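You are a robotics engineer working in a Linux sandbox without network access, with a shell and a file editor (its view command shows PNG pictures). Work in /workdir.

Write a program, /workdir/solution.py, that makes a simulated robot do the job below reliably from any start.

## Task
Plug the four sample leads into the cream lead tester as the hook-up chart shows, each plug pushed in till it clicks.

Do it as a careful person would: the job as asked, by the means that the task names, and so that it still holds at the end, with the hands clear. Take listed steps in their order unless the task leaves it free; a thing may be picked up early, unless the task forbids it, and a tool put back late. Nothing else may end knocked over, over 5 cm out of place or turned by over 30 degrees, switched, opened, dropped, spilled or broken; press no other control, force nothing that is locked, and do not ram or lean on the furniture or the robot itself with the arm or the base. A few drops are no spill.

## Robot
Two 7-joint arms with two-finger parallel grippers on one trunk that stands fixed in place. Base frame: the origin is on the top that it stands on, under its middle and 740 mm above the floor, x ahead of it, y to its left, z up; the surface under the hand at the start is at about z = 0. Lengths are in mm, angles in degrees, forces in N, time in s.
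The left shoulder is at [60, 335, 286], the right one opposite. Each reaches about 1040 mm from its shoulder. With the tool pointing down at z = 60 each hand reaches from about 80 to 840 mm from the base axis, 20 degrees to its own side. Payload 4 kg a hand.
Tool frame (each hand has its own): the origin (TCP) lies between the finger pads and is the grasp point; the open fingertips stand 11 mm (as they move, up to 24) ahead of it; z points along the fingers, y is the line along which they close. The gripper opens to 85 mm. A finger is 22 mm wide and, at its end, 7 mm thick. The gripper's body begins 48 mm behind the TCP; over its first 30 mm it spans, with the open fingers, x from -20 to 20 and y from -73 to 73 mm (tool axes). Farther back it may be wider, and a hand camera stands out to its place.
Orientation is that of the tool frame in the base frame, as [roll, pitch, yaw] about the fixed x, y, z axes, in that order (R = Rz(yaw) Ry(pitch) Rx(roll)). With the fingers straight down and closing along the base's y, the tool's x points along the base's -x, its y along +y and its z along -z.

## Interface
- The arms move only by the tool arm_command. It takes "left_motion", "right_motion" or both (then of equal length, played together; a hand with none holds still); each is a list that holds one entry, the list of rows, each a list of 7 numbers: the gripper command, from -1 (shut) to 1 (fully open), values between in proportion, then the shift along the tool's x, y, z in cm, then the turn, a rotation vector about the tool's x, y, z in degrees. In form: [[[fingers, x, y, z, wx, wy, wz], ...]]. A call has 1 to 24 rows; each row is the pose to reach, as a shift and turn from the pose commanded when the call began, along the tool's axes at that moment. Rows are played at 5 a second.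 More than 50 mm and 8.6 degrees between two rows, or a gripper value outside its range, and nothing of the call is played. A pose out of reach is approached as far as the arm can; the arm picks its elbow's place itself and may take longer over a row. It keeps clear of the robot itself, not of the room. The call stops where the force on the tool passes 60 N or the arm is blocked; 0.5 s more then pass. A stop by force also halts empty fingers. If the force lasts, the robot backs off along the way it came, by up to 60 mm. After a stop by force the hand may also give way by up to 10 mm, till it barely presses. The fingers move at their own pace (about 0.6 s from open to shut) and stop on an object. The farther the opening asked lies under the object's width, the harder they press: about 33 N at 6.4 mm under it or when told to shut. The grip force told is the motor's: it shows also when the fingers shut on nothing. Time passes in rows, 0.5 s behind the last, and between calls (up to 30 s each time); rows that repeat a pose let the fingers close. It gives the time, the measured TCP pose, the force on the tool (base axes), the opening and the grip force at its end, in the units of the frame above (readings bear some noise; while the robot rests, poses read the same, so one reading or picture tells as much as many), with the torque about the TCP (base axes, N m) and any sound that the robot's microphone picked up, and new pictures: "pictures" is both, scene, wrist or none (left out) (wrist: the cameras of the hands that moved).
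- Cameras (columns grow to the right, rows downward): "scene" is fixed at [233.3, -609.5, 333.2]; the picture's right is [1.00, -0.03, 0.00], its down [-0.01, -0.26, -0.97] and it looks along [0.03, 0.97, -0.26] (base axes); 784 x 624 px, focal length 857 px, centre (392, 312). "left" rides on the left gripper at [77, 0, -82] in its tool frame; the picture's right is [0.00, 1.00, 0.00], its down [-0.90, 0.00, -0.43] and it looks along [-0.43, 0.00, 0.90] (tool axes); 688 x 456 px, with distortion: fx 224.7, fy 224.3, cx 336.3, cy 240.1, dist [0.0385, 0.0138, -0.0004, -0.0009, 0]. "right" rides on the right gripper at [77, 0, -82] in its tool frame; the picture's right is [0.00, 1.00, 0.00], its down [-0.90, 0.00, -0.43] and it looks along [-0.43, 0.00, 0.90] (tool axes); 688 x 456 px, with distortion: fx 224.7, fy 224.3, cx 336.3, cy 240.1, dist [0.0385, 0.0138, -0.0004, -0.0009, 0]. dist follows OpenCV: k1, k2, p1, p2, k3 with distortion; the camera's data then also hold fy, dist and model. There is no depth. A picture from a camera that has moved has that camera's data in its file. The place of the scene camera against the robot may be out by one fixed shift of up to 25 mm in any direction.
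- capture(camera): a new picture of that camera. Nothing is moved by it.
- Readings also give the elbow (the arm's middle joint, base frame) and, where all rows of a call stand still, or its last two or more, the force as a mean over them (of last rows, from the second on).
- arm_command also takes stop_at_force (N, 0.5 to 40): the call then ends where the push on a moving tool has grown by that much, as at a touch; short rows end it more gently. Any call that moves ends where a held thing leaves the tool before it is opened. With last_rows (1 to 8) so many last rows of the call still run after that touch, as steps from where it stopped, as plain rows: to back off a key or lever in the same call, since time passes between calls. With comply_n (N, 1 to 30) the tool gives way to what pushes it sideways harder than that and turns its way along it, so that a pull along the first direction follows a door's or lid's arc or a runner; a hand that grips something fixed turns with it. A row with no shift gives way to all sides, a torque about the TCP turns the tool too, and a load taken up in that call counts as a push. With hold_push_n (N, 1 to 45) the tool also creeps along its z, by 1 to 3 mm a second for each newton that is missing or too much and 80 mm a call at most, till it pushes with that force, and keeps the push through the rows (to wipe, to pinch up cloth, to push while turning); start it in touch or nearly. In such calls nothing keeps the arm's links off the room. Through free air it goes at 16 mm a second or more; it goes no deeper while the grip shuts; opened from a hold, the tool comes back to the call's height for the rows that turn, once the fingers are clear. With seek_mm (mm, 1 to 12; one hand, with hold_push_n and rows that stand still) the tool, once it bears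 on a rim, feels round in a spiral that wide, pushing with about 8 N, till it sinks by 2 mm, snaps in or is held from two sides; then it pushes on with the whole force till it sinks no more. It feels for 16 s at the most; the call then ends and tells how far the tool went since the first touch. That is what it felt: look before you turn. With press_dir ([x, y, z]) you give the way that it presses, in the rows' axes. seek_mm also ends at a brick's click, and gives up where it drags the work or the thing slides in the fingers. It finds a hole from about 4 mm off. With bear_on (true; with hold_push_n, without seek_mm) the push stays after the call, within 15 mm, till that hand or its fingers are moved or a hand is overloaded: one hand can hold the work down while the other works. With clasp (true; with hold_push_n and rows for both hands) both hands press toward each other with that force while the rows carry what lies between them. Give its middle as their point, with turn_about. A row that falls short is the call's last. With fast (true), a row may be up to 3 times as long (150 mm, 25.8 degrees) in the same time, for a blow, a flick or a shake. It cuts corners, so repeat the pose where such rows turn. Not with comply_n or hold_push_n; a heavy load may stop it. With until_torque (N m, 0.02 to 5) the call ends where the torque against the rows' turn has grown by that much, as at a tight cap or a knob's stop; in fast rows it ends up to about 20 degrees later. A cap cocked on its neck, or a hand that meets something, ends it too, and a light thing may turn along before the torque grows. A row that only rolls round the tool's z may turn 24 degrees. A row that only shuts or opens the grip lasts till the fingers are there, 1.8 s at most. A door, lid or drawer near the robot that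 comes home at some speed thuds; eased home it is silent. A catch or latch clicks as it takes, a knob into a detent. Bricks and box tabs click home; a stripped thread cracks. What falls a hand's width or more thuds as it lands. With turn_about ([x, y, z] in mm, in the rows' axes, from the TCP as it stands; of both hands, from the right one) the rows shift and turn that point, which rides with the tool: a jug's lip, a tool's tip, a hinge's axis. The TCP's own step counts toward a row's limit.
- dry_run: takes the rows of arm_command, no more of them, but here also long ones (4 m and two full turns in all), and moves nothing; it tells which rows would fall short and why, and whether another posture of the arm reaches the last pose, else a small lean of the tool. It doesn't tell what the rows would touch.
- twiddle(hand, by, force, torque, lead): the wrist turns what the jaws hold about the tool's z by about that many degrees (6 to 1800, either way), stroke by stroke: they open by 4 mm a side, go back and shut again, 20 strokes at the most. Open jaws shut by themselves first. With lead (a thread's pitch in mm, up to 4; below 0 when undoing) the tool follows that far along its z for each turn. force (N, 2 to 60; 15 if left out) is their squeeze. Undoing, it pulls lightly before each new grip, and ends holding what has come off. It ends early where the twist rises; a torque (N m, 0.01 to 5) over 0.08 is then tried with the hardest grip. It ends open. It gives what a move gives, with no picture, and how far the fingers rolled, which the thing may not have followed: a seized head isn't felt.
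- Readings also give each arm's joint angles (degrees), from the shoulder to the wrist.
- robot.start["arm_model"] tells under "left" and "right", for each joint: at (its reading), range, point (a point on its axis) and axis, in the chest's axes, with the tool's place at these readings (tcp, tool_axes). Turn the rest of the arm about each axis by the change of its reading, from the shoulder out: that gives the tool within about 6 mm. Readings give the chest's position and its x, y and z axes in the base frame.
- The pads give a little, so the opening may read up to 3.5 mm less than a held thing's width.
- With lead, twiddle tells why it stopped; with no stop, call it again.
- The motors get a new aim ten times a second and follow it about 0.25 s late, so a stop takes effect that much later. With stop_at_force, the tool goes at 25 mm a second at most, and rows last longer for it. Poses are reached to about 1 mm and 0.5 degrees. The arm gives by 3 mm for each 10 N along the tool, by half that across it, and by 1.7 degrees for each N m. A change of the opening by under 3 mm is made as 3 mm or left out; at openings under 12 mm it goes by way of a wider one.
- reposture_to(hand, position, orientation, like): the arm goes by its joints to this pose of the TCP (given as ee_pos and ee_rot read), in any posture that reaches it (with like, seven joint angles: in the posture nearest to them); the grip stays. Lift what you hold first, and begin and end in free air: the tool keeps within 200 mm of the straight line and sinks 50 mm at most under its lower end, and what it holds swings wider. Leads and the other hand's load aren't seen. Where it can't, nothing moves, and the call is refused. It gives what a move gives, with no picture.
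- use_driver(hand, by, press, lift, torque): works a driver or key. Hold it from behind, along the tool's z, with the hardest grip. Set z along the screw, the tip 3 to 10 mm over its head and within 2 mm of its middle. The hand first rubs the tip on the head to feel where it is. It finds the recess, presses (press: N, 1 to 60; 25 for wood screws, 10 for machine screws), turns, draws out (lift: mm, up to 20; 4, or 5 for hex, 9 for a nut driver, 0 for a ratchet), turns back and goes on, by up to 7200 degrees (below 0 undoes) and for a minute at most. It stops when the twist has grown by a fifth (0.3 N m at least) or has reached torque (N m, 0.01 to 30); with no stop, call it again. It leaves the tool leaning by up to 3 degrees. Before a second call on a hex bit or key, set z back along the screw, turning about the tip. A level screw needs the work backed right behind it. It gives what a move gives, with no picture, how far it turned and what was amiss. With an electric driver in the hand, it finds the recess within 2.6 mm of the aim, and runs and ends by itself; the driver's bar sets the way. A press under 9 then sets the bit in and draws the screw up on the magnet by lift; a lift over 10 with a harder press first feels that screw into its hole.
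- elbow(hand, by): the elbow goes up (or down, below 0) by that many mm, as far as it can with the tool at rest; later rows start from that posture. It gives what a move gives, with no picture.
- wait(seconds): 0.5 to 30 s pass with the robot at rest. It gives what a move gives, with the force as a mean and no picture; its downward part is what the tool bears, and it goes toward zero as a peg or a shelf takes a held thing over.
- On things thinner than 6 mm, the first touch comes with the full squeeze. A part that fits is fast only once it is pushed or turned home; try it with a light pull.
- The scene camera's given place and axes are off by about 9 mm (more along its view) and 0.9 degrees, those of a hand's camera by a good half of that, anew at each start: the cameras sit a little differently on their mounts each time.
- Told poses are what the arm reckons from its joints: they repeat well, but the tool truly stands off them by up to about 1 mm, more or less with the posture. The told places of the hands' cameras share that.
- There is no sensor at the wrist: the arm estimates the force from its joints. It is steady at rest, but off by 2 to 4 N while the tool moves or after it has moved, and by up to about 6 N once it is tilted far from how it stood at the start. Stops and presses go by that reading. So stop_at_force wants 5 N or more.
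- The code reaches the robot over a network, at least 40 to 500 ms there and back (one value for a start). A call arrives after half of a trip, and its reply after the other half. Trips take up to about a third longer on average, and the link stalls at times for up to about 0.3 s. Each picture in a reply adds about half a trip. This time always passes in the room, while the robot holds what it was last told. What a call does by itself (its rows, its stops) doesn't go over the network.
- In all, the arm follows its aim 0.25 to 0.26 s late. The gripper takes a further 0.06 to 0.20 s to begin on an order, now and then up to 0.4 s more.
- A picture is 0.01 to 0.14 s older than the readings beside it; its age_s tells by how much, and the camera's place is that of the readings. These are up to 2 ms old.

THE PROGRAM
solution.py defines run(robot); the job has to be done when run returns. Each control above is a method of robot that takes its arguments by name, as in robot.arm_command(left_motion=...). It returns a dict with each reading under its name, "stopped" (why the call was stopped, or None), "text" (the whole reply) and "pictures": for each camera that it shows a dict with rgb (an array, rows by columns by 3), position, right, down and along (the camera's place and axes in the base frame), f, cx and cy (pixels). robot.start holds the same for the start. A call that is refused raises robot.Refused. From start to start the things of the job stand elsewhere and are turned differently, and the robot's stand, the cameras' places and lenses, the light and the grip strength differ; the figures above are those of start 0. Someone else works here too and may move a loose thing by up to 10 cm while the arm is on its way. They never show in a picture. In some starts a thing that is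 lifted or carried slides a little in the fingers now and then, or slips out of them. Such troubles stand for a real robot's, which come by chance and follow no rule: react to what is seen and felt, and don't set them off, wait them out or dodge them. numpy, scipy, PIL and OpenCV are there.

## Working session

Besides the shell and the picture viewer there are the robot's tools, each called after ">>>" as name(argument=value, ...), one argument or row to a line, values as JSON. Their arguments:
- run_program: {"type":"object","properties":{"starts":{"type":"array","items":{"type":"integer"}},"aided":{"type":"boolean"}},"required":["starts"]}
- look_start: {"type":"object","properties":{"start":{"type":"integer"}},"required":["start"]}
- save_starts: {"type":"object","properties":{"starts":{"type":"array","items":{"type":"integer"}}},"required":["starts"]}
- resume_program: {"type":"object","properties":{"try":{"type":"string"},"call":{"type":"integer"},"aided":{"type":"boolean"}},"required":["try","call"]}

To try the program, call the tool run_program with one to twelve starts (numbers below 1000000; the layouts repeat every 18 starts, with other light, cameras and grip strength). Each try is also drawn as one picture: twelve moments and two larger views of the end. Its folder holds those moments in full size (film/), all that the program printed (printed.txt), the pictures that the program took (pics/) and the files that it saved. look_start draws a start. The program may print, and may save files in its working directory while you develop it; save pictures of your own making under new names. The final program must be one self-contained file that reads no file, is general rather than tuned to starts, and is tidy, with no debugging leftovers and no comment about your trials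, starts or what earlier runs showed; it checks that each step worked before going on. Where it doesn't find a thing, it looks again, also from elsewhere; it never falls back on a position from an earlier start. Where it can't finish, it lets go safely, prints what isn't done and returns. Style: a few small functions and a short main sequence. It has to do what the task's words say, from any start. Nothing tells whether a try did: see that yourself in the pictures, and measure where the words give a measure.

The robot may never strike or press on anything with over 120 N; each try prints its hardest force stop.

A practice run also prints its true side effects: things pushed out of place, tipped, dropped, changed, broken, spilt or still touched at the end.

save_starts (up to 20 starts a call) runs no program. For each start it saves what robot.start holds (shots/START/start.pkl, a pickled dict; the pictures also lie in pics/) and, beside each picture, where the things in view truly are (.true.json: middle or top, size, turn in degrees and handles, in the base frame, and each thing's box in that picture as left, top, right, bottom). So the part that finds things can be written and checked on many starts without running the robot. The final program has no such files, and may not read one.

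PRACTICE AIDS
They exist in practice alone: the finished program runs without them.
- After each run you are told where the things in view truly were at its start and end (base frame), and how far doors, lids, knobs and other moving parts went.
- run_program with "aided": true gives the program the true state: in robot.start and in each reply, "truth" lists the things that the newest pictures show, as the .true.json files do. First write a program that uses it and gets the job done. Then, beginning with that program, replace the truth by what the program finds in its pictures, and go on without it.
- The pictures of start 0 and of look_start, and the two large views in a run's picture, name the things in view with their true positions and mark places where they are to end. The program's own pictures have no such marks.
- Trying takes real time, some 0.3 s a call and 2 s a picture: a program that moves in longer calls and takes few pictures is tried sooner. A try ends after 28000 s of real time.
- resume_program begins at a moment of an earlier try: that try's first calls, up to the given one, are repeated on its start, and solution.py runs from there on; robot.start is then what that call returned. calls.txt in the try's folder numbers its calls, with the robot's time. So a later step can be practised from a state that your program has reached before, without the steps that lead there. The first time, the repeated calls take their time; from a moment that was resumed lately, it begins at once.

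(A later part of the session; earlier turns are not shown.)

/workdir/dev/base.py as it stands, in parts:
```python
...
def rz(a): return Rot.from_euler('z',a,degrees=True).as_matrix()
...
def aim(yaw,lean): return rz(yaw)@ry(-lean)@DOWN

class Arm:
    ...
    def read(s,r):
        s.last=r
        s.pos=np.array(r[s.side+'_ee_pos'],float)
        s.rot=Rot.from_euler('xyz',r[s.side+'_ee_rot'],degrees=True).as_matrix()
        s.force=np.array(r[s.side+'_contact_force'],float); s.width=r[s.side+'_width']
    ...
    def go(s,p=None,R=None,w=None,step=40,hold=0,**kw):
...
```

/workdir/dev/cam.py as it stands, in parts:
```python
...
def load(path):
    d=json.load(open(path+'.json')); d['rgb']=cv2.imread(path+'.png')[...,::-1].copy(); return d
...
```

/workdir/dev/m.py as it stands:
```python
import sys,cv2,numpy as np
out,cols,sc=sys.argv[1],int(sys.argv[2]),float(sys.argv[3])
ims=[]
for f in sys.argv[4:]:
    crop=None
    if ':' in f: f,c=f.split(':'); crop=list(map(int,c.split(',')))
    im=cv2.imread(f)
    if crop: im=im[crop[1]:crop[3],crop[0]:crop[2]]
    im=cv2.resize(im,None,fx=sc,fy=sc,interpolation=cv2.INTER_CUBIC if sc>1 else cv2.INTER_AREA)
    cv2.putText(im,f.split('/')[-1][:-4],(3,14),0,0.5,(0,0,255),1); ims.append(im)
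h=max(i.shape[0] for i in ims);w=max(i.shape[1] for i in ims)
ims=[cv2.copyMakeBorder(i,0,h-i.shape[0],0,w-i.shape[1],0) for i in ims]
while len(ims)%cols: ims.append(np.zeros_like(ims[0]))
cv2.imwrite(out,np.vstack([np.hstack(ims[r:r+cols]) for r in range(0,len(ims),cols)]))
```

```bash
cd /workdir; grep -v "red lead\|white lead\|black lead" runs/003_start0/printed.txt | grep -v "TXT \[\]" | sed 's/ t [0-9.]* \[.*//; s/.size.: \[[^]]*\], //; s/right at //' | head -75; ls runs/003_start0/pics | grep png | tr '\n' ' '
```

```text
[319.7 -60.8  59.9] [-180.0, 0.0, -180.0] err [-0.3 -0.8 -0.1] F [ 0.4  0.7 -0.6] w 15.2 0.1
[320.1 -60.9  30.1] [-180.0, -0.1, 179.9] err [ 0.1 -0.9  0.1] F [ 0.4  1.4 -0.5] w 15.2 0.1
STOP stopped in row 9 (right hand): the force on the tool changed by as much as was asked; the commanded pose now lies on the row's line, as far along as the tool got
[320.1 -60.   24.4] [179.9, 0.0, 179.9] err [0.1 0.  9.4] F [-0.3  0.6  0.8] w 15.2 0.0
   TXT ["stopped in row 9 (right hand): the force on the tool changed by as much as was asked; the commanded pose now lies on the row's line, as far along as the tool got"]
[319.2 -60.2  80.4] [179.9, 0.0, 179.9] err [-0.8 -0.2  0.4] F [-0.1  1.4 -0.4] w 32.0 0.1
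[248.2  75.   89. ] [-179.8, 0.0, 179.3] err [-0.3 -0.2 -1. ] F [ 0.6  0.8 -1. ] w 32.0 0.0
[247.6  74.7  25.5] [-179.8, -0.1, 179.3] err [-0.9 -0.5 -0.5] F [0.2 0.9 0.8] w 32.0 0.1
[248.   74.7  25.2] [-179.9, 0.0, 179.3] err [-0.5 -0.5 -0.8] F [-0.2  1.1  0.3] w 14.8 32.8
[247.9  74.9  66. ] [-179.9, 0.0, 179.3] err [-0.6 -0.3  0. ] F [-0.1  1.1 -1.3] w 14.8 33.1
    {'name': 'yellow lead plug', 'centre': [259.0, 74.0, 47.0], 'yaw': -91.0, 'tilt': 90, 'foot_top_z': [41.0, 53.0]}
    {'name': 'yellow lead plug', 'centre': [258.0, 31.0, 6.0], 'yaw': -91.0, 'tilt': 90, 'foot_top_z': [0.0, 12.0]}
    {'name': 'cream lead tester', 'centre': [413.0, 48.0, 40.0], 'yaw': -88.0, 'tilt': 0, 'foot_top_z': [0.0, 80.0]}
[322.5 187.8  64.9] [-179.9, 0.0, -177.9] err [-0.6 -0.1 -1.1] F [-1.   0.6 -0.3] w 14.8 32.2
    {'name': 'yellow lead plug', 'centre': [333.0, 188.0, 46.0], 'yaw': -88.0, 'tilt': 90, 'foot_top_z': [40.0, 52.0]}
    {'name': 'yellow lead plug', 'centre': [269.0, 34.0, 6.0], 'yaw': -143.0, 'tilt': 90, 'foot_top_z': [0.0, 12.0]}
    {'name': 'cream lead tester', 'centre': [413.0, 48.0, 40.0], 'yaw': -88.0, 'tilt': 0, 'foot_top_z': [0.0, 80.0]}
[329.  188.6  65.3] [-179.9, 0.0, -177.8] err [-1.1  0.4 -0.7] F [ 0.1  1.2 -0.4] w 14.8 32.6
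[332.4 188.   65.2] [-179.9, 0.0, -177.9] err [-0.7 -0.3 -0.8] F [-0.1  1.   0.1] w 14.8 33.1
[333.9 186.9  64.8] [-179.8, -0.1, -178.0] err [-1.2 -1.5 -1.2] F [-1.3 -1.5  0. ] w 15.2 33.3
[334.9 186.8  64.9] [-179.8, -0.2, -178.0] err [-2.2 -1.6 -1.1] F [-3.4 -1.9  0.7] w 15.2 32.8
[335.5 187.   64.9] [-179.7, -0.3, -177.9] err [-3.6 -1.5 -1.1] F [-5.8 -2.7  0.5] w 15.2 33.3
[336.4 187.2  64.9] [-179.6, -0.4, -178.0] err [-4.7 -1.4 -1.1] F [-7.7 -4.6  2.2] w 15.2 32.8
[336.9 187.2  64.8] [-179.5, -0.5, -178.0] err [-6.1 -1.4 -1.2] F [-10.6  -6.    3.1] w 15.2 33.0
[337.4 187.2  64.8] [-179.5, -0.6, -177.9] err [-7.6 -1.5 -1.2] F [-11.5  -5.9   3.3] w 15.2 32.8
[338.6 187.2  65.1] [-179.5, -0.6, -177.9] err [-7.4 -1.5 -0.9] F [-10.6  -5.6   3.4] w 15.2 32.9
[340.1 187.2  64.9] [-179.5, -0.6, -177.9] err [-6.9 -1.6 -1.1] F [-11.1  -5.2   3.7] w 15.2 32.8
[341.  187.2  65. ] [-179.5, -0.7, -177.8] err [-7.  -1.6 -1. ] F [-11.4  -5.4   3.9] w 15.2 32.7
   TXT ['heard: snap']
[341.4 187.2  65. ] [-179.5, -0.7, -177.8] err [-7.6 -1.7 -1. ] F [-12.4  -5.7   3.9] w 15.2 32.7
[341.4 187.2  65. ] [-179.5, -0.7, -177.8] err [-8.6 -1.7 -1. ] F [-12.8  -5.8   4. ] w 15.2 32.8
    {'name': 'yellow lead plug', 'centre': [352.0, 187.0, 46.0], 'yaw': -88.0, 'tilt': 88, 'foot_top_z': [39.0, 52.0]}
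    {'name': 'yellow lead plug', 'centre': [271.0, 35.0, 6.0], 'yaw': -149.0, 'tilt': 90, 'foot_top_z': [0.0, 12.0]}
    {'name': 'cream lead tester', 'centre': [413.0, 48.0, 40.0], 'yaw': -88.0, 'tilt': 0, 'foot_top_z': [0.0, 80.0]}
[341.4 187.2  64.9] [-179.5, -0.7, -177.7] err [-8.6 -1.7 -1.1] F [-1.   0.5 -0.4] w 26.0 0.0
[350.2 188.4 146. ] [-180.0, -0.1, -177.8] err [ 0.2 -0.5  0. ] F [ 0.7  1.5 -0.3] w 26.0 0.1
[249.5  79.4 199.2] [-179.9, 0.2, -179.9] err [-0.5 -0.6 -0.8] F [ 0.4  1.2 -0.1] w 26.0 0.0
    {'name': 'yellow lead plug', 'centre': [352.0, 187.0, 46.0], 'yaw': -88.0, 'tilt': 88, 'foot_top_z': [39.0, 52.0]}
    {'name': 'yellow lead plug', 'centre': [271.0, 35.0, 6.0], 'yaw': -149.0, 'tilt': 90, 'foot_top_z': [0.0, 12.0]}
    {'name': 'cream lead tester', 'centre': [413.0, 48.0, 40.0], 'yaw': -88.0, 'tilt': 0, 'foot_top_z': [0.0, 80.0]}
[265.9  43.2  88.9] [-179.9, 0.0, 121.1] err [ 0.3 -0.8 -1.1] F [-0.6  0.7  0.1] w 32.0 0.1
[264.8  43.1  25.3] [-179.8, 0.1, 121.1] err [-0.8 -0.9 -0.7] F [0.2 0.2 0.9] w 32.0 0.0
[265.7  43.3  25.3] [-179.9, 0.0, 121.1] err [ 0.1 -0.7 -0.7] F [0.3 0.5 0.7] w 14.8 33.0
[265.6  43.4  65.9] [-179.9, 0.0, 121.1] err [ 0.  -0.6 -0.1] F [-0.4  1.  -0.7] w 14.8 32.3
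    {'name': 'yellow lead plug', 'centre': [352.0, 187.0, 46.0], 'yaw': -88.0, 'tilt': 88, 'foot_top_z': [39.0, 52.0]}
    {'name': 'yellow lead plug', 'centre': [270.0, 35.0, 47.0], 'yaw': -149.0, 'tilt': 90, 'foot_top_z': [41.0, 53.0]}
    {'name': 'cream lead tester', 'centre': [413.0, 48.0, 40.0], 'yaw': -88.0, 'tilt': 0, 'foot_top_z': [0.0, 80.0]}
[328.9  10.8  65.3] [-179.8, 0.0, -178.0] err [-0.3 -0.8 -0.7] F [ 0.2  0.2 -0.3] w 15.2 33.3
    {'name': 'yellow lead plug', 'centre': [352.0, 187.0, 46.0], 'yaw': -88.0, 'tilt': 88, 'foot_top_z': [39.0, 52.0]}
    {'name': 'yellow lead plug', 'centre': [338.0, 10.0, 46.0], 'yaw': -88.0, 'tilt': 90, 'foot_top_z': [40.0, 52.0]}
    {'name': 'cream lead tester', 'centre': [413.0, 48.0, 40.0], 'yaw': -88.0, 'tilt': 0, 'foot_top_z': [0.0, 80.0]}
[335.7  11.2  65.6] [-179.8, 0.0, -178.2] err [-0.5 -0.6 -0.4] F [-0.3  1.6  0. ] w 15.2 32.9
[338.9  11.1  65.7] [-179.8, 0.0, -178.1] err [-0.3 -0.8 -0.3] F [-0.2  2.  -0.2] w 15.2 32.6
[340.8  12.2  65.5] [-179.8, 0.0, -178.2] err [-0.4  0.2 -0.5] F [-0.7  1.3  0.7] w 15.2 32.8
[341.7  12.8  65.4] [-179.9, -0.1, -178.0] err [-1.5  0.8 -0.6] F [-2.2  2.2  0.2] w 14.8 32.6
[342.4  12.8  65.7] [-179.9, -0.3, -178.0] err [-2.8  0.7 -0.3] F [-4.7  2.1  1.3] w 14.8 32.7
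[343.3  12.5  65.4] [-179.9, -0.3, -177.8] err [-3.9  0.3 -0.6] F [-6.5  1.4  1.3] w 14.8 32.5
[343.6  12.5  65.5] [-179.9, -0.5, -177.6] err [-5.6  0.2 -0.5] F [-9.6  1.3  2.1] w 14.8 32.3
[343.8  12.6  65.6] [-179.7, -0.6, -177.7] err [-7.4  0.3 -0.4] F [-11.2   0.4   2.9] w 14.8 32.4
[344.6  12.8  65.8] [-179.7, -0.7, -177.6] err [-7.6  0.4 -0.2] F [-12.5   0.    3.2] w 14.8 31.8
[344.9  12.8  65.9] [-179.7, -0.8, -177.5] err [-8.3  0.4 -0.1] F [-14.6   0.1   3.5] w 14.8 32.6
[344.9  12.8  65.9] [-179.7, -0.8, -177.5] err [-9.3  0.4 -0.1] F [-14.8   0.2   3.5] w 14.8 32.6
[345.2  12.8  65.9] [-179.7, -0.9, -177.5] err [-10.    0.3  -0.1] F [-15.9   0.6   3.7] w 14.8 32.7
[345.5  12.8  65.9] [-179.7, -1.0, -177.5] err [-10.7   0.3  -0.1] F [-17.3   0.3   4.1] w 14.8 32.5
    {'name': 'yellow lead plug', 'centre': [352.0, 187.0, 45.0], 'yaw': -88.0, 'tilt': 89, 'foot_top_z': [39.0, 52.0]}
    {'name': 'yellow lead plug', 'centre': [354.0, 12.0, 46.0], 'yaw': -88.0, 'tilt': 86, 'foot_top_z': [39.0, 54.0]}
    {'name': 'cream lead tester', 'centre': [413.0, 48.0, 40.0], 'yaw': -88.0, 'tilt': 0, 'foot_top_z': [0.0, 80.0]}
[345.5  12.7  65.9] [-179.7, -1.0, -177.5] err [-10.7   0.2  -0.1] F [-0.6  0.7 -0.1] w 26.0 0.0
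[356.2  12.7 145.8] [-179.8, 0.1, -178.0] err [-0.   0.2 -0.2] F [0.7 1.4 0.3] w 26.0 0.1
[249.6  80.1 199.8] [-179.8, 0.2, -179.6] err [-0.4  0.1 -0.2] F [ 0.4  0.8 -0.6] w 26.0 0.0
    {'name': 'yellow lead plug', 'centre': [352.0, 187.0, 45.0], 'yaw': -88.0, 'tilt': 89, 'foot_top_z': [39.0, 52.0]}
    {'name': 'yellow lead plug', 'centre': [354.0, 12.0, 46.0], 'yaw': -88.0, 'tilt': 86, 'foot_top_z': [39.0, 54.0]}
    {'name': 'cream lead tester', 'centre': [413.0, 48.0, 40.0], 'yaw': -88.0, 'tilt': 0, 'foot_top_z': [0.0, 80.0]}
000_left.png 000_right.png 000_scene.png 007_right.png 010_right.png 010_scene.png 011_right.png 011_scene.png 012_right.png 027_right.png 028_scene.png 030_right.png 030_scene.png 031_right.png 031_scene.png 033_right.png 036_right.png 036_scene.png 037_right.png 037_scene.png 038_right.png 053_right.png 054_scene.png 056_right.png 056_scene.png 057_right.png 057_scene.png 
```

View /workdir/runs/003_start0/film.png

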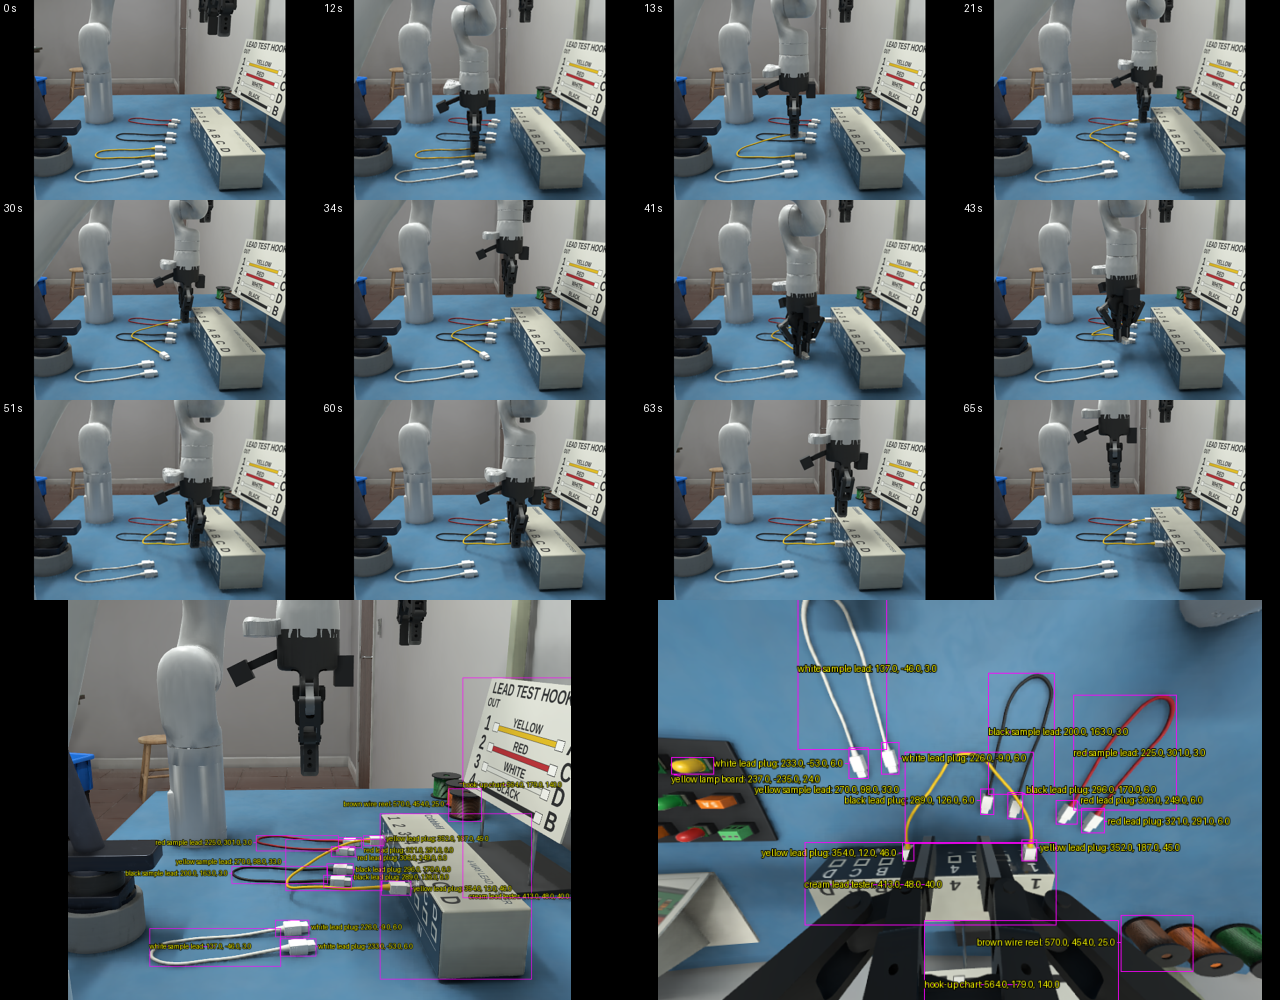

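```bash
cd /workdir; P=runs/003_start0/pics; python3 dev/m.py v/a.png 3 2.2 $(for k in 007 010 011 012 027 030 033 038 053; do echo $P/${k}_right.png:220,200,450,400; done)
```

```text
(no output)
```

View /workdir/v/a.png

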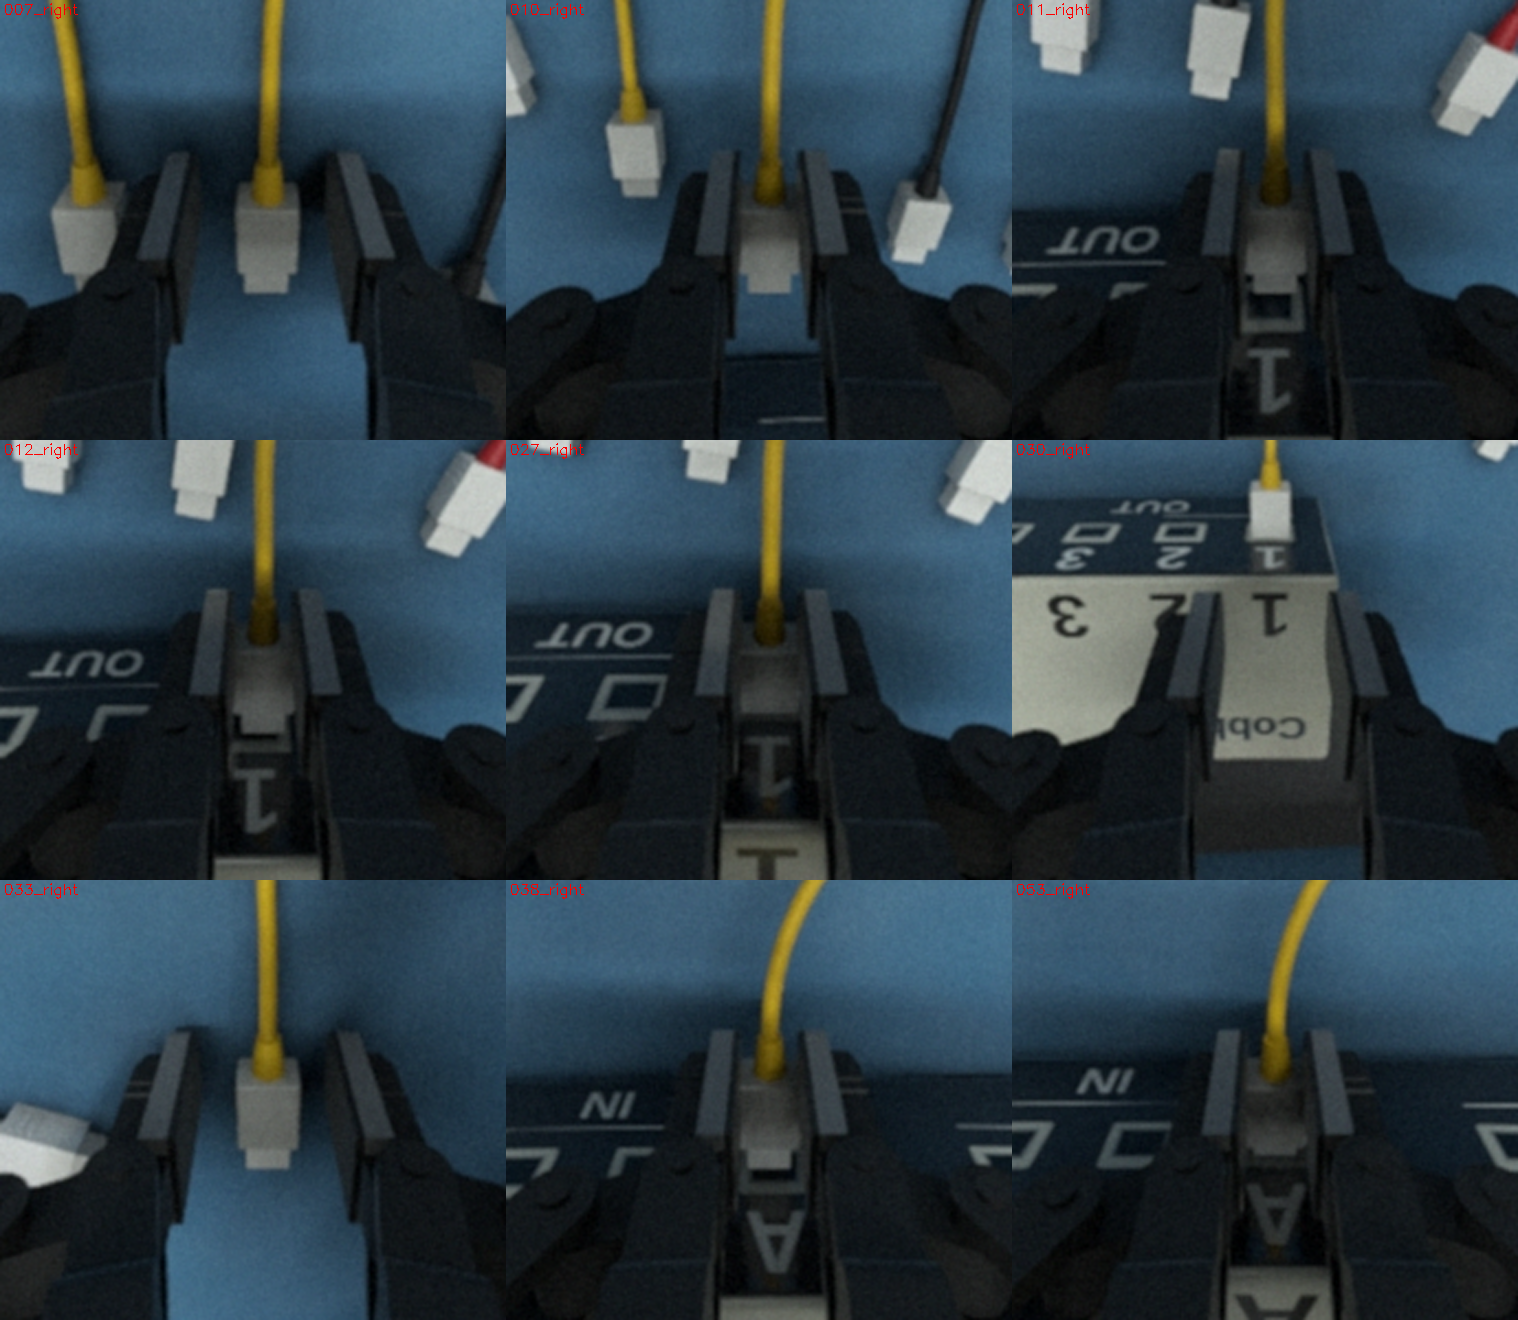

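```bash
cd /workdir; cat > dev/e3.py <<'E'
def things(r):
    T=r['truth']; return T['things'] if isinstance(T,dict) else T
LIKE={'right':[50,25,0,90,0,65,125],'left':[-50,25,0,90,0,65,125]}
def run(robot):
    arms={s:Arm(robot,s) for s in('left','right')}
    print(robot.start['left_joint angles'],robot.start['right_joint angles'])
    for s,sg in(('left',1),('right',-1)):
        a=arms[s]; a.go([330,a.p[1],400]); a.go([330,560*sg,400],aim(0,0))
    log=[]
    for s,sg in(('right',-1),('left',1)):
        a=arms[s]
        r=robot.reposture_to(hand=s,position=[300,0,300],orientation=[180,0,180],like=LIKE[s]); a.read(r); a.p,a.R=np.array([300.,0,300]),aim(0,0)
        print('reposture',r[s+'_joint angles'],r['clock'],r['stopped'])
        def shot(tag,p,R,w=85):
            r=a.go(p,R,w=w,hold=1,pictures='wrist'); log.append((s,tag,r)); return r
        r=shot('first',[310,0,250],aim(0,25))
        t=[x for x in things(r) if 'tester' in x['name']][0]; ty=t['yaw']+90
        o=np.array([*t['centre'][:2],0.])-45*rz(ty)[:,0]
        at=lambda d,u,z:o+rz(ty)@[-d,u,z]
        shot('chart',at(-10,0,250),aim(ty,55))
        shot('c1',at(20,0,140),aim(ty,30))
        shot('c2',at(20,-40,130),aim(ty+35,25))
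        shot('c3',at(20,40,130),aim(ty-35,25))
        shot('c4',at(-5,0,150),aim(ty,0))
        shot('top',at(60,0,230),aim(ty,-15))
        shot('topl',at(60,130,170),aim(ty,-15))
        shot('topr',at(60,-130,170),aim(ty,-15))
        a.go([330,0,400],aim(0,0)); a.go([330,560*sg,400],aim(0,0))
    pickle.dump(log,open('log.pkl','wb'))
E
cat dev/base.py dev/e3.py > solution.py; for i in $(seq 0 17); do python3 -c "
import pickle;s=pickle.load(open('shots/$i/start.pkl','rb'));print(s['left_joint angles'],s['right_joint angles'],[ (p['f'],p['cx'],p['cy'],p['dist'][0],p['rgb'].shape) for k,p in s['pictures'].items() if k=='right'])"; done
```

```text
[4.1, 11.7, 25.7, 87.3, -5.1, 82.2, -158.2] [35.2, 17.0, -10.0, 85.0, 2.9, 78.2, 134.6] [(224.7, 336.3, 240.1, np.float64(0.0385), (456, 688, 3))]
[-10.0, 19.3, -47.9, 85.9, 14.4, 81.1, 141.4] [-33.0, 30.3, -71.6, 80.8, 28.7, 88.7, 143.5] [(224.7, 336.3, 240.1, np.float64(0.0385), (456, 688, 3))]
[37.4, 33.8, -11.7, 46.6, 6.6, 100.0, 133.9] [11.9, 9.6, 44.8, 93.8, -6.8, 79.5, -146.2] [(224.7, 336.3, 240.1, np.float64(0.0385), (456, 688, 3))]
[-11.1, 5.8, -29.2, 90.7, 2.9, 84.3, 161.7] [4.7, 22.7, -36.4, 83.4, 13.5, 78.3, 138.4] [(224.7, 336.3, 240.1, np.float64(0.0385), (456, 688, 3))]
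[-3.5, 14.7, -32.7, 92.4, 8.1, 75.4, 149.6] [-12.6, 16.2, -46.7, 85.1, 11.7, 83.7, 145.8] [(224.7, 336.3, 240.1, np.float64(0.0385), (456, 688, 3))]
[3.0, 13.7, 22.0, 83.6, -5.1, 83.6, -161.0] [42.2, 19.7, -3.2, 85.8, 1.2, 74.4, 134.5] [(224.7, 336.3, 240.1, np.float64(0.0385), (456, 688, 3))]
[-40.0, 33.4, -77.1, 90.0, 32.7, 83.0, 140.7] [14.4, 24.9, -26.5, 82.7, 11.1, 75.0, 138.4] [(224.7, 336.3, 240.1, np.float64(0.0385), (456, 688, 3))]
[0.1, 21.3, -38.8, 86.5, 13.6, 77.0, 139.9] [-27.6, 29.3, -61.9, 85.3, 26.0, 80.8, 144.6] [(224.7, 336.3, 240.1, np.float64(0.0385), (456, 688, 3))]
[16.7, 36.3, -24.3, 62.8, 14.2, 83.5, 141.6] [-39.4, 34.1, -81.8, 83.7, 33.8, 90.6, 139.7] [(224.7, 336.3, 240.1, np.float64(0.0385), (456, 688, 3))]
[25.5, 23.5, -14.1, 63.7, 5.6, 93.4, 141.8] [-33.5, 34.8, -77.6, 82.1, 33.9, 89.3, 138.0] [(224.7, 336.3, 240.1, np.float64(0.0385), (456, 688, 3))]
[13.2, 35.0, -26.5, 66.5, 15.0, 81.6, 142.3] [114.6, -31.7, 68.9, 101.4, 29.3, 91.0, 131.5] [(224.7, 336.3, 240.1, np.float64(0.0385), (456, 688, 3))]
[-26.4, 34.1, -69.5, 81.2, 31.7, 86.2, 138.3] [-23.0, 28.8, -57.7, 82.6, 24.3, 81.8, 145.2] [(224.7, 336.3, 240.1, np.float64(0.0385), (456, 688, 3))]
[13.3, 24.6, -27.7, 83.0, 11.6, 75.2, 138.1] [29.6, 28.4, 63.9, 85.4, -25.6, 82.0, -144.8] [(224.7, 336.3, 240.1, np.float64(0.0385), (456, 688, 3))]
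[-39.1, 27.8, -86.5, 91.5, 27.7, 87.0, 131.4] [32.7, 14.4, -10.8, 83.1, 2.7, 82.8, 136.5] [(224.7, 336.3, 240.1, np.float64(0.0385), (456, 688, 3))]
[16.3, 24.2, -24.5, 80.1, 9.9, 77.8, 139.0] [118.7, -32.2, 72.5, 102.9, 30.5, 88.0, 129.9] [(224.7, 336.3, 240.1, np.float64(0.0385), (456, 688, 3))]
[31.9, 24.8, -6.2, 63.2, 2.6, 92.2, 142.6] [111.8, -30.0, 66.3, 97.1, 27.4, 95.3, 134.1] [(224.7, 336.3, 240.1, np.float64(0.0385), (456, 688, 3))]
[-6.7, 11.5, -31.8, 93.4, 6.2, 76.9, 154.0] [-34.9, 32.7, -73.0, 87.2, 31.4, 83.2, 140.9] [(224.7, 336.3, 240.1, np.float64(0.0385), (456, 688, 3))]
[-3.2, 11.6, -29.0, 90.5, 5.7, 79.4, 153.7] [-30.5, 22.1, -71.6, 89.7, 21.1, 83.4, 137.8] [(224.7, 336.3, 240.1, np.float64(0.0385), (456, 688, 3))]
```

>>> run_program(
  starts=[0,2,13],
  aided=true,
)

```text
start 0: the program ran to its end; ended at 79 s after 28 calls; force stops 0; side effects: none; picture: runs/004_start0/film.png
truly, at the start (base frame, mm): red sample lead middle [225.0, 301.0, 3.0]; red lead plug middle [321.0, 291.0, 6.0], turned -109.0 degrees; red lead plug middle [306.0, 249.0, 6.0], turned -109.0 degrees; black sample lead middle [200.0, 163.0, 3.0]; black lead plug middle [296.0, 170.0, 6.0], turned -99.0 degrees; black lead plug middle [289.0, 126.0, 6.0], turned -99.0 degrees; yellow sample lead middle [164.0, 55.0, 3.0]; yellow lead plug middle [259.0, 75.0, 6.0], turned -91.0 degrees; yellow lead plug middle [258.0, 31.0, 6.0], turned -91.0 degrees; white sample lead middle [137.0, -46.0, 3.0]; white lead plug middle [226.0, -9.0, 6.0], turned -81.0 degrees; white lead plug middle [233.0, -53.0, 6.0], turned -81.0 degrees; cream lead tester middle [413.0, 48.0, 40.0], turned -88.0 degrees; brown wire reel middle [570.0, 454.0, 25.0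], turned -90.0 degrees; green terminal block middle [333.0, -235.0, 20.0], turned -90.0 degrees; orange wire reel middle [582.0, 532.0, 25.0], turned -90.0 degrees
truly, at the end (base frame, mm): red sample lead middle [225.0, 301.0, 3.0]; red lead plug middle [321.0, 291.0, 6.0], turned -109.0 degrees; red lead plug middle [306.0, 249.0, 6.0], turned -109.0 degrees; black sample lead middle [200.0, 163.0, 3.0]; black lead plug middle [296.0, 170.0, 6.0], turned -99.0 degrees; black lead plug middle [289.0, 126.0, 6.0], turned -99.0 degrees; yellow sample lead middle [164.0, 55.0, 3.0]; yellow lead plug middle [259.0, 75.0, 6.0], turned -91.0 degrees; yellow lead plug middle [258.0, 31.0, 6.0], turned -91.0 degrees; white sample lead middle [137.0, -46.0, 3.0]; white lead plug middle [226.0, -9.0, 6.0], turned -81.0 degrees; white lead plug middle [233.0, -53.0, 6.0], turned -81.0 degrees; leaflet middle [519.0, -540.0, 133.0], turned -90.0 degrees; green controller board middle [260.0, -540.0, 16.0], turned -90.0 degrees; orange terminal block middle [333.0, -335.0, 20.0], turned -90.0 degrees; blue relay board middle [285.0, -335.0, 22.0], turned -90.0 degrees
 -14.8, -177.9] err [0.3 0.4 0. ] F [-0.1  0.5  0.6] w 85.2 0.0 t 26.8 [29.5, 33.9, -32.7, 81.9, 5.4, 77.0, 121.7]
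right at [303.1 174.  169.8] [-179.9, -14.8, -177.9] err [-0.4 -0.3 -0.2] F [ 0.5  0.5 -0.4] w 85.2 0.1 t 28.7 [44.1, 50.1, -30.2, 62.5, 9.6, 78.7, 113.7]
right at [311.8 -85.2 170.3] [180.0, -14.8, -177.9] err [-0.8  0.4  0.3] F [0.3 0.9 0. ] w 85.2 0.0 t 31.1 [12.9, 28.3, -33.6, 104.7, 5.9, 62.4, 134.1]
right at [3.295e+02 1.000e-01 4.007e+02] [179.9, -0.1, -179.9] err [-0.5  0.1  0.7] F [0.6 1.1 0. ] w 85.2 0.2 t 33.5 [26.6, 18.9, -36.3, 70.2, 11.0, 94.3, 119.5]
right at [ 330.3 -559.1  401. ] [-180.0, 0.0, -180.0] err [0.3 0.9 1. ] F [ 0.3  1.1 -0.7] w 85.2 0.0 t 38.9 [81.7, -39.1, 69.5, 85.0, 38.1, 106.8, 175.3]
reposture [12.1, 25.7, -62.7, 89.6, 23.4, 79.0, 102.8] 51.7 None
left at [ 3.099e+02 -1.000e-01  2.496e+02] [180.0, 25.0, 180.0] err [-0.1 -0.1 -0.4] F [-2.  -0.6 -0.5] w 85.2 0.1 t 53.4 [28.0, 19.3, -53.9, 109.3, 46.2, 63.1, 77.0]
left at [378.1  46.5 250. ] [179.7, 54.9, -178.2] err [ 0.1 -0.3  0. ] F [-2.6 -2.2 -1.1] w 85.2 0.1 t 55.2 [44.9, 22.7, -41.3, 127.6, 80.7, 71.5, 38.3]
left at [347.8  45.4 139.7] [180.0, 30.0, -178.0] err [-0.2 -0.3 -0.3] F [-1.  -1.5 -0.5] w 85.2 0.0 t 57.0 [32.4, 29.0, -43.7, 125.9, 72.5, 51.2, 49.2]
left at [349.    6.  129.9] [179.8, 25.2, -142.9] err [-0.4  0.2 -0.1] F [-2.4 -0.7 -0.2] w 85.2 0.1 t 59.0 [40.1, 39.5, -38.7, 102.7, 51.9, 67.7, 38.3]
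left at [346.8  86.2 130.3] [-179.9, 25.1, 147.0] err [0.2 0.5 0.3] F [-1.5 -0.9 -1.1] w 85.2 0.0 t 61.9 [4.4, 22.7, -49.7, 137.6, 86.9, 23.3, 83.7]
left at [372.5  46.7 149.9] [179.9, 0.0, -178.1] err [-0.5  0.1 -0.1] F [-1.2 -0.4 -0.2] w 85.2 0.0 t 64.2 [5.9, 38.5, -56.5, 103.4, 37.3, 59.1, 101.0]
left at [308.2  44.4 230.4] [-179.7, -14.7, -178.2] err [0.1 0.1 0.4] F [-1.8 -0.5 -0.9] w 85.2 0.1 t 65.8 [0.3, 37.1, -66.1, 95.2, 20.7, 75.5, 108.5]
left at [303.4 174.1 170.2] [-179.9, -14.8, -178.1] err [-0.1 -0.2  0.2] F [-0.7 -1.3 -0.1] w 85.2 0.0 t 67.6 [-21.5, 35.5, -68.7, 114.3, 24.2, 64.4, 119.0]
left at [312.1 -85.6 169.8] [180.0, -14.8, -178.1] err [-0.5 -0.  -0.2] F [-1.5 -0.8  0.7] w 85.2 0.1 t 70.2 [22.7, 49.7, -56.4, 80.4, 26.5, 74.1, 100.2]
left at [329.3   0.5 400.1] [-180.0, -0.1, 179.9] err [-0.7  0.5  0.1] F [-1.6  0.1 -1.3] w 85.2 0.0 t 72.5 [12.9, 26.3, -64.8, 69.8, 23.8, 97.6, 108.3]
left at [329.7 559.2 400.5] [179.9, -0.1, 179.9] err [-0.3 -0.8  0.5] F [-1.1  0.  -0.2] w 85.2 0.1 t 78.8 [81.7, -39.0, 69.6, 85.0, 38.0, 106.7, 175.5]

start 2: the program ran to its end; ended at 93 s after 28 calls; force stops 0; side effects: none; picture: runs/004_start2/film.png
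truly, at the start (base frame, mm): red sample lead middle [146.0, 86.0, 3.0]; red lead plug middle [240.0, 64.0, 6.0], turned -116.0 degrees; red lead plug middle [220.0, 24.0, 6.0], turned -116.0 degrees; black sample lead middle [153.0, -74.0, 3.0]; black lead plug middle [247.0, -52.0, 6.0], turned -90.0 degrees; black lead plug middle [247.0, -96.0, 6.0], turned -90.0 degrees; yellow sample lead middle [130.0, -138.0, 3.0]; yellow lead plug middle [227.0, -142.0, 6.0], turned -105.0 degrees; yellow lead plug middle [215.0, -185.0, 6.0], turned -106.0 degrees; white sample lead middle [257.0, -332.0, 3.0]; white lead plug middle [349.0, -305.0, 6.0], turned -87.0 degrees; white lead plug middle [352.0, -349.0, 6.0], turned -87.0 degrees; hook-up chart middle [521.0, -161.0, 140.0], turned -91.0 degrees; red lamp board middle [283.0, -485.0, 24.0], turned -90.0 degrees; orange terminal block middle [283.0, -535.0, 20.0], turned -90.0 degrees; green terminal block middle [283.0, -435.0, 20.0], turned -90.0 degrees
truly, at the end (base frame, mm): red sample lead middle [146.0, 86.0, 3.0]; red lead plug middle [240.0, 64.0, 6.0], turned -116.0 degrees; red lead plug middle [220.0, 24.0, 6.0], turned -116.0 degrees; black sample lead middle [153.0, -74.0, 3.0]; black lead plug middle [247.0, -52.0, 6.0], turned -90.0 degrees; black lead plug middle [247.0, -96.0, 6.0], turned -90.0 degrees; yellow sample lead middle [130.0, -138.0, 3.0]; yellow lead plug middle [227.0, -142.0, 6.0], turned -105.0 degrees; yellow lead plug middle [215.0, -185.0, 6.0], turned -106.0 degrees; white sample lead middle [257.0, -332.0, 3.0]; white lead plug middle [349.0, -305.0, 6.0], turned -87.0 degrees; white lead plug middle [352.0, -349.0, 6.0], turned -87.0 degrees; blue relay board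 middle [235.0, -535.0, 22.0], turned -90.0 degrees; blue relay board middle [187.0, -535.0, 22.0], turned -90.0 degrees; green lamp board middle [235.0, -485.0, 24.0], turned -90.0 degrees; black buzzer board middle [187.0, -485.0, 21.0], turned -90.0 degrees
.0] err [10.4 24.9  4.7] F [-0.1  0.1 -0.6] w 85.2 0.1 t 44.2 [-11.5, 50.4, -97.2, 106.5, 37.9, 79.7, 68.9]
right at [308.1  52.4 175. ] [179.8, -13.3, 163.0] err [43.2 20.1  5. ] F [-0.7 -0.7  1.4] w 85.2 0.0 t 46.5 [9.8, 58.8, -82.1, 90.6, 46.2, 77.7, 68.9]
right at [ 231.9 -196.1  173.6] [179.6, -13.2, 163.0] err [-19.4  31.2   3.6] F [-1.8 -0.3 -0.2] w 85.2 0.1 t 49.1 [-33.0, 54.1, -103.8, 128.7, 41.0, 72.3, 70.3]
right at [355.7   6.  407.6] [179.6, 1.3, 165.7] err [25.7  6.   7.6] F [-1.3 -1.6 -0.1] w 85.2 0.2 t 52.1 [11.2, 39.2, -88.0, 64.8, 43.0, 107.8, 82.9]
right at [ 221.  -537.   403.5] [179.7, 1.7, 165.9] err [-109.    23.     3.5] F [-0.9 -1.3  0.8] w 85.2 0.1 t 56.5 [-108.8, 48.4, -132.6, 95.0, 38.6, 114.9, 150.0]
reposture [12.5, 25.4, -61.7, 89.4, 22.7, 79.0, 103.5] 63.5 None
left at [ 3.101e+02 -3.000e-01  2.500e+02] [179.8, 25.0, -179.9] err [ 0.1 -0.3  0. ] F [ 0.9 -0.7  1.4] w 85.2 0.1 t 66.2 [28.7, 19.3, -53.0, 109.0, 45.9, 63.1, 77.3]
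left at [ 328.2 -101.3  250.2] [-179.9, 54.9, 177.2] err [ 0.2 -0.1  0.2] F [ 2.5  0.5 -1.1] w 85.2 0.0 t 68.2 [61.7, 34.6, -38.3, 106.6, 78.6, 80.9, 45.0]
left at [298.4 -98.9 140.1] [-179.9, 29.8, 177.1] err [0.3 0.7 0.1] F [ 1.2 -1.8  0.7] w 85.2 0.0 t 70.3 [49.0, 40.5, -45.3, 105.7, 68.6, 64.3, 52.8]
left at [ 296.  -139.8  129.4] [179.8, 25.0, -148.1] err [ 0.  -0.3 -0.6] F [ 0.4  0.8 -0.2] w 85.2 0.2 t 72.7 [56.4, 51.0, -39.3, 78.8, 51.9, 80.4, 41.0]
left at [300.  -59.1 130.6] [179.9, 25.2, 141.9] err [-0.2  0.6  0.6] F [ 2.2 -1.  -1. ] w 85.2 0.0 t 75.8 [26.8, 35.3, -55.4, 122.4, 79.7, 42.6, 80.7]
left at [ 322.6 -101.1  149.6] [179.8, 0.0, 177.0] err [-0.5 -0.2 -0.4] F [-0.3  0.1  0.6] w 85.2 0.0 t 78.2 [27.9, 48.4, -57.2, 86.5, 42.4, 68.9, 90.9]
left at [258.5 -97.4 230.3] [180.0, -15.0, 176.9] err [0.4 0.1 0.3] F [ 0.4  0.4 -0.9] w 85.2 0.0 t 80.1 [25.0, 47.2, -65.3, 78.3, 27.4, 81.9, 96.0]
left at [264.7  32.6 170.2] [-179.9, -14.9, 176.9] err [-0.2  0.3  0.2] F [ 0.  -1.8  0.1] w 85.2 0.0 t 82.3 [4.4, 43.9, -69.6, 104.0, 29.2, 67.6, 99.9]
left at [ 251.2 -227.4  169.8] [179.9, -15.0, 176.9] err [-0.1 -0.1 -0.2] F [-1.   0.1 -0.1] w 85.2 0.0 t 85.0 [44.5, 60.6, -57.1, 54.8, 32.4, 85.6, 96.3]
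left at [330.    1.3 400.1] [-179.7, 0.0, 179.9] err [0.  1.3 0.1] F [-0.5  0.3 -0.9] w 85.2 0.1 t 87.8 [10.8, 28.2, -70.1, 70.1, 26.6, 98.4, 105.8]
left at [330.5 559.6 400.3] [-179.9, -0.1, 179.9] err [ 0.5 -0.4  0.3] F [-1.  -0.7 -0.5] w 85.2 0.2 t 92.4 [-87.2, 48.1, -117.1, 82.0, 47.0, 115.4, 164.6]

start 13: the program ran to its end; ended at 73 s after 28 calls; force stops 0; side effects: none; picture: runs/004_start13/film.png
truly, at the start (base frame, mm): red sample lead middle [112.0, 207.0, 3.0]; red lead plug middle [204.0, 181.0, 6.0], turned -119.0 degrees; red lead plug middle [183.0, 142.0, 6.0], turned -119.0 degrees; black sample lead middle [125.0, 74.0, 3.0]; black lead plug middle [220.0, 89.0, 6.0], turned -94.0 degrees; black lead plug middle [217.0, 45.0, 6.0], turned -94.0 degrees; yellow sample lead middle [148.0, 3.0, 3.0]; yellow lead plug middle [245.0, 7.0, 6.0], turned -101.0 degrees; yellow lead plug middle [237.0, -36.0, 6.0], turned -101.0 degrees; white sample lead middle [85.0, -83.0, 3.0]; white lead plug middle [177.0, -53.0, 6.0], turned -85.0 degrees; white lead plug middle [181.0, -97.0, 6.0], turned -85.0 degrees; hook-up chart middle [504.0, 122.0, 140.0], turned -81.0 degrees; cream lead tester middle [343.0, 38.0, 40.0], turned -91.0 degrees; brown wire reel middle [520.0, 404.0, 25.0], turned -90.0 degrees; green terminal block middle [283.0, -285.0, 20.0], turned -90.0 degrees
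truly, at the end (base frame, mm): red sample lead middle [112.0, 207.0, 3.0]; red lead plug middle [204.0, 181.0, 6.0], turned -119.0 degrees; red lead plug middle [183.0, 142.0, 6.0], turned -119.0 degrees; black sample lead middle [125.0, 74.0, 3.0]; black lead plug middle [220.0, 89.0, 6.0], turned -94.0 degrees; black lead plug middle [217.0, 45.0, 6.0], turned -94.0 degrees; yellow sample lead middle [148.0, 3.0, 3.0]; yellow lead plug middle [245.0, 7.0, 6.0], turned -101.0 degrees; yellow lead plug middle [237.0, -36.0, 6.0], turned -101.0 degrees; white sample lead middle [85.0, -83.0, 3.0]; white lead plug middle [177.0, -53.0, 6.0], turned -85.0 degrees; white lead plug middle [181.0, -97.0, 6.0], turned -85.0 degrees; leaflet middle [469.0, -590.0, 133.0], turned -90.0 degrees; green controller board middle [210.0, -590.0, 16.0], turned -90.0 degrees; orange terminal block middle [283.0, -385.0, 20.0], turned -90.0 degrees; green wire reel middle [520.0, 560.0, 25.0], turned -90.0 degrees
, 179.2] err [ 0.2 -0.7  0. ] F [ 0.3 -1.7 -0.7] w 85.2 0.0 t 29.9 [39.0, 25.7, -23.2, 92.7, -3.5, 70.7, 119.9]
right at [240.2 169.7 169.3] [-180.0, -14.9, 179.2] err [-0.1 -0.1 -0.7] F [-0.6 -0.8  1. ] w 85.2 0.0 t 31.6 [50.9, 43.5, -22.0, 73.2, 1.1, 71.0, 110.9]
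right at [235.5 -91.  170.5] [179.9, -14.9, 179.2] err [-0.2 -0.9  0.5] F [-0.4  0.4 -0.6] w 85.2 0.1 t 33.8 [24.1, 18.8, -23.5, 116.5, -4.5, 56.2, 134.9]
right at [3.302e+02 3.000e-01 4.000e+02] [179.7, -0.3, 179.8] err [0.2 0.3 0. ] F [0.1 0.  0.1] w 85.2 0.0 t 35.9 [33.3, 17.4, -25.0, 70.4, 6.8, 93.7, 122.9]
right at [ 330.1 -560.   400.9] [-180.0, 0.2, 179.9] err [0.1 0.  0.9] F [ 0.6 -1.1 -0.1] w 85.2 0.1 t 41.1 [81.3, -39.0, 69.4, 85.1, 38.0, 106.5, 175.4]
reposture [12.1, 25.5, -62.2, 89.5, 22.7, 78.8, 103.5] 47.1 None
left at [ 3.096e+02 -2.000e-01  2.503e+02] [180.0, 25.0, 180.0] err [-0.4 -0.2  0.3] F [-0.8 -1.1  2.9] w 85.2 0.0 t 48.7 [28.4, 19.1, -53.4, 109.2, 45.9, 63.0, 77.2]
left at [308.4  39.  250.1] [-179.8, 55.0, 179.0] err [0.4 0.4 0.1] F [-0.1 -3.6  1.1] w 85.2 0.0 t 50.4 [61.8, 19.7, -35.9, 130.2, 73.0, 72.8, 34.1]
left at [277.7  39.3 140. ] [179.9, 30.0, 179.1] err [-0.3  0.2  0. ] F [ 0.7 -1.7  2.3] w 85.2 0.0 t 52.0 [48.3, 24.7, -37.5, 130.0, 66.9, 49.5, 43.6]
left at [277.   -0.6 129.8] [180.0, 24.9, -146.1] err [-0.3  0.3 -0.2] F [-0.4  1.2  0.5] w 85.2 0.1 t 53.9 [51.8, 35.2, -33.5, 107.9, 46.6, 64.1, 34.4]
left at [279.1  78.9 129.8] [-179.9, 24.9, 144.0] err [ 0.4 -0.2 -0.2] F [-1.6 -1.7  1.9] w 85.2 0.1 t 56.7 [24.2, 15.0, -38.0, 144.1, 89.3, 18.7, 71.2]
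left at [303.   38.7 150.2] [179.8, -0.1, 179.0] err [-0.   0.   0.2] F [-1.8  0.8  1.2] w 85.2 0.1 t 59.1 [12.8, 31.9, -53.3, 111.1, 32.0, 53.3, 98.9]
left at [238.1  39.9 230.8] [180.0, -15.0, 179.1] err [0.1 0.1 0.8] F [-2.   0.2  1.1] w 85.2 0.1 t 60.5 [4.4, 30.2, -64.7, 102.7, 14.2, 70.4, 108.1]
left at [239.8 170.6 169.7] [180.0, -15.0, 179.0] err [-0.5  0.8 -0.3] F [-1.2  0.2  0.6] w 85.2 0.1 t 62.2 [-19.5, 27.5, -68.3, 122.8, 16.9, 58.4, 121.8]
left at [235.2 -90.4 170.1] [179.8, -15.1, 179.1] err [-0.5 -0.3  0.1] F [-0.6  1.5  1. ] w 85.2 0.0 t 64.5 [28.4, 44.7, -54.0, 88.3, 21.9, 68.1, 97.2]
left at [3.298e+02 1.000e-01 4.005e+02] [-179.9, -0.1, 179.8] err [-0.2  0.1  0.5] F [-1.7  1.2  0.1] w 85.2 0.0 t 66.7 [15.1, 24.4, -58.9, 69.7, 20.7, 96.6, 111.1]
left at [330.1 559.2 400.8] [179.9, -0.1, 179.8] err [ 0.1 -0.8  0.8] F [-0.6  0.7  0.9] w 85.2 0.1 t 72.5 [81.6, -38.9, 69.6, 85.1, 38.0, 106.6, 175.5]
```

```bash
cd /workdir; sed 's/ F \[[^]]*\] w [0-9. ]*//' runs/004_start2/printed.txt | head -12; python3 - <<'E'
import pickle,cv2,numpy as np
log=pickle.load(open('runs/004_start13/log.pkl','rb'))
ims=[cv2.resize(r['pictures'][s]['rgb'][...,::-1].copy(),None,fx=.75,fy=.75,interpolation=cv2.INTER_AREA) for s,t,r in log[9:]]
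cv2.imwrite('v/a.png',np.vstack([np.hstack(ims[i:i+3]) for i in(0,3,6)]))
E
```

```text
[37.4, 33.8, -11.7, 46.6, 6.6, 100.0, 133.9] [11.9, 9.6, 44.8, 93.8, -6.8, 79.5, -146.2]
left at [330.1 -34.9 400.4] [-180.0, 0.1, -180.0] err [0.1 0.  0.4]t 1.7 [43.9, 20.3, -15.3, 65.1, 5.4, 95.1, 122.2]
left at [329.4 559.7 400.9] [-180.0, 0.0, -180.0] err [-0.6 -0.3  0.9]t 7.3 [81.5, -39.1, 69.5, 85.1, 38.0, 106.7, 175.4]
right at [ 330.  -487.4  400. ] [-179.9, 0.2, -179.9] err [0.  0.6 0. ]t 8.8 [14.4, -2.1, 43.5, 91.0, 1.4, 90.3, -150.7]
right at [ 330.  -559.7  400.2] [-179.9, -0.1, -179.9] err [0.  0.3 0.2]t 11.0 [4.2, 6.2, 51.5, 84.9, -4.8, 91.2, -132.9]
reposture [47.8, 14.8, -7.6, 90.7, 1.9, 74.7, 124.1] 25.8 None
right at [ 3.097e+02 -3.000e-01  2.502e+02] [-180.0, 25.1, -180.0] err [-0.3 -0.3  0.2]t 27.6 [67.3, 11.7, -3.3, 110.5, 30.9, 53.2, 91.7]
right at [ 327.7 -101.   250.5] [-180.0, 55.0, 177.0] err [-0.3  0.2  0.5]t 30.0 [85.4, 11.4, -1.0, 137.9, 70.8, 60.4, 36.1]
right at [297.8 -99.8 139.4] [-180.0, 30.3, 176.9] err [-0.3 -0.2 -0.6]t 32.1 [71.0, 16.1, 0.2, 138.3, 62.9, 33.0, 49.9]
right at [ 297.7 -122.2  134.9] [-179.2, 26.6, -161.7] err [ 1.7 17.3  4.9]t 36.5 [-0.2, 39.3, -85.7, 145.0, 84.8, 62.8, 52.2]
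right at [321.8 -45.2 135.8] [178.7, 26.3, 127.4] err [21.6 14.5  5.8]t 39.6 [29.1, 46.8, -59.9, 105.7, 57.3, 82.5, 14.5]
right at [332.9 -90.9 156.1] [179.2, 1.7, 162.8] err [ 9.8 10.   6.1]t 42.2 [-8.4, 49.9, -85.8, 114.8, 55.6, 71.3, 63.5]
```

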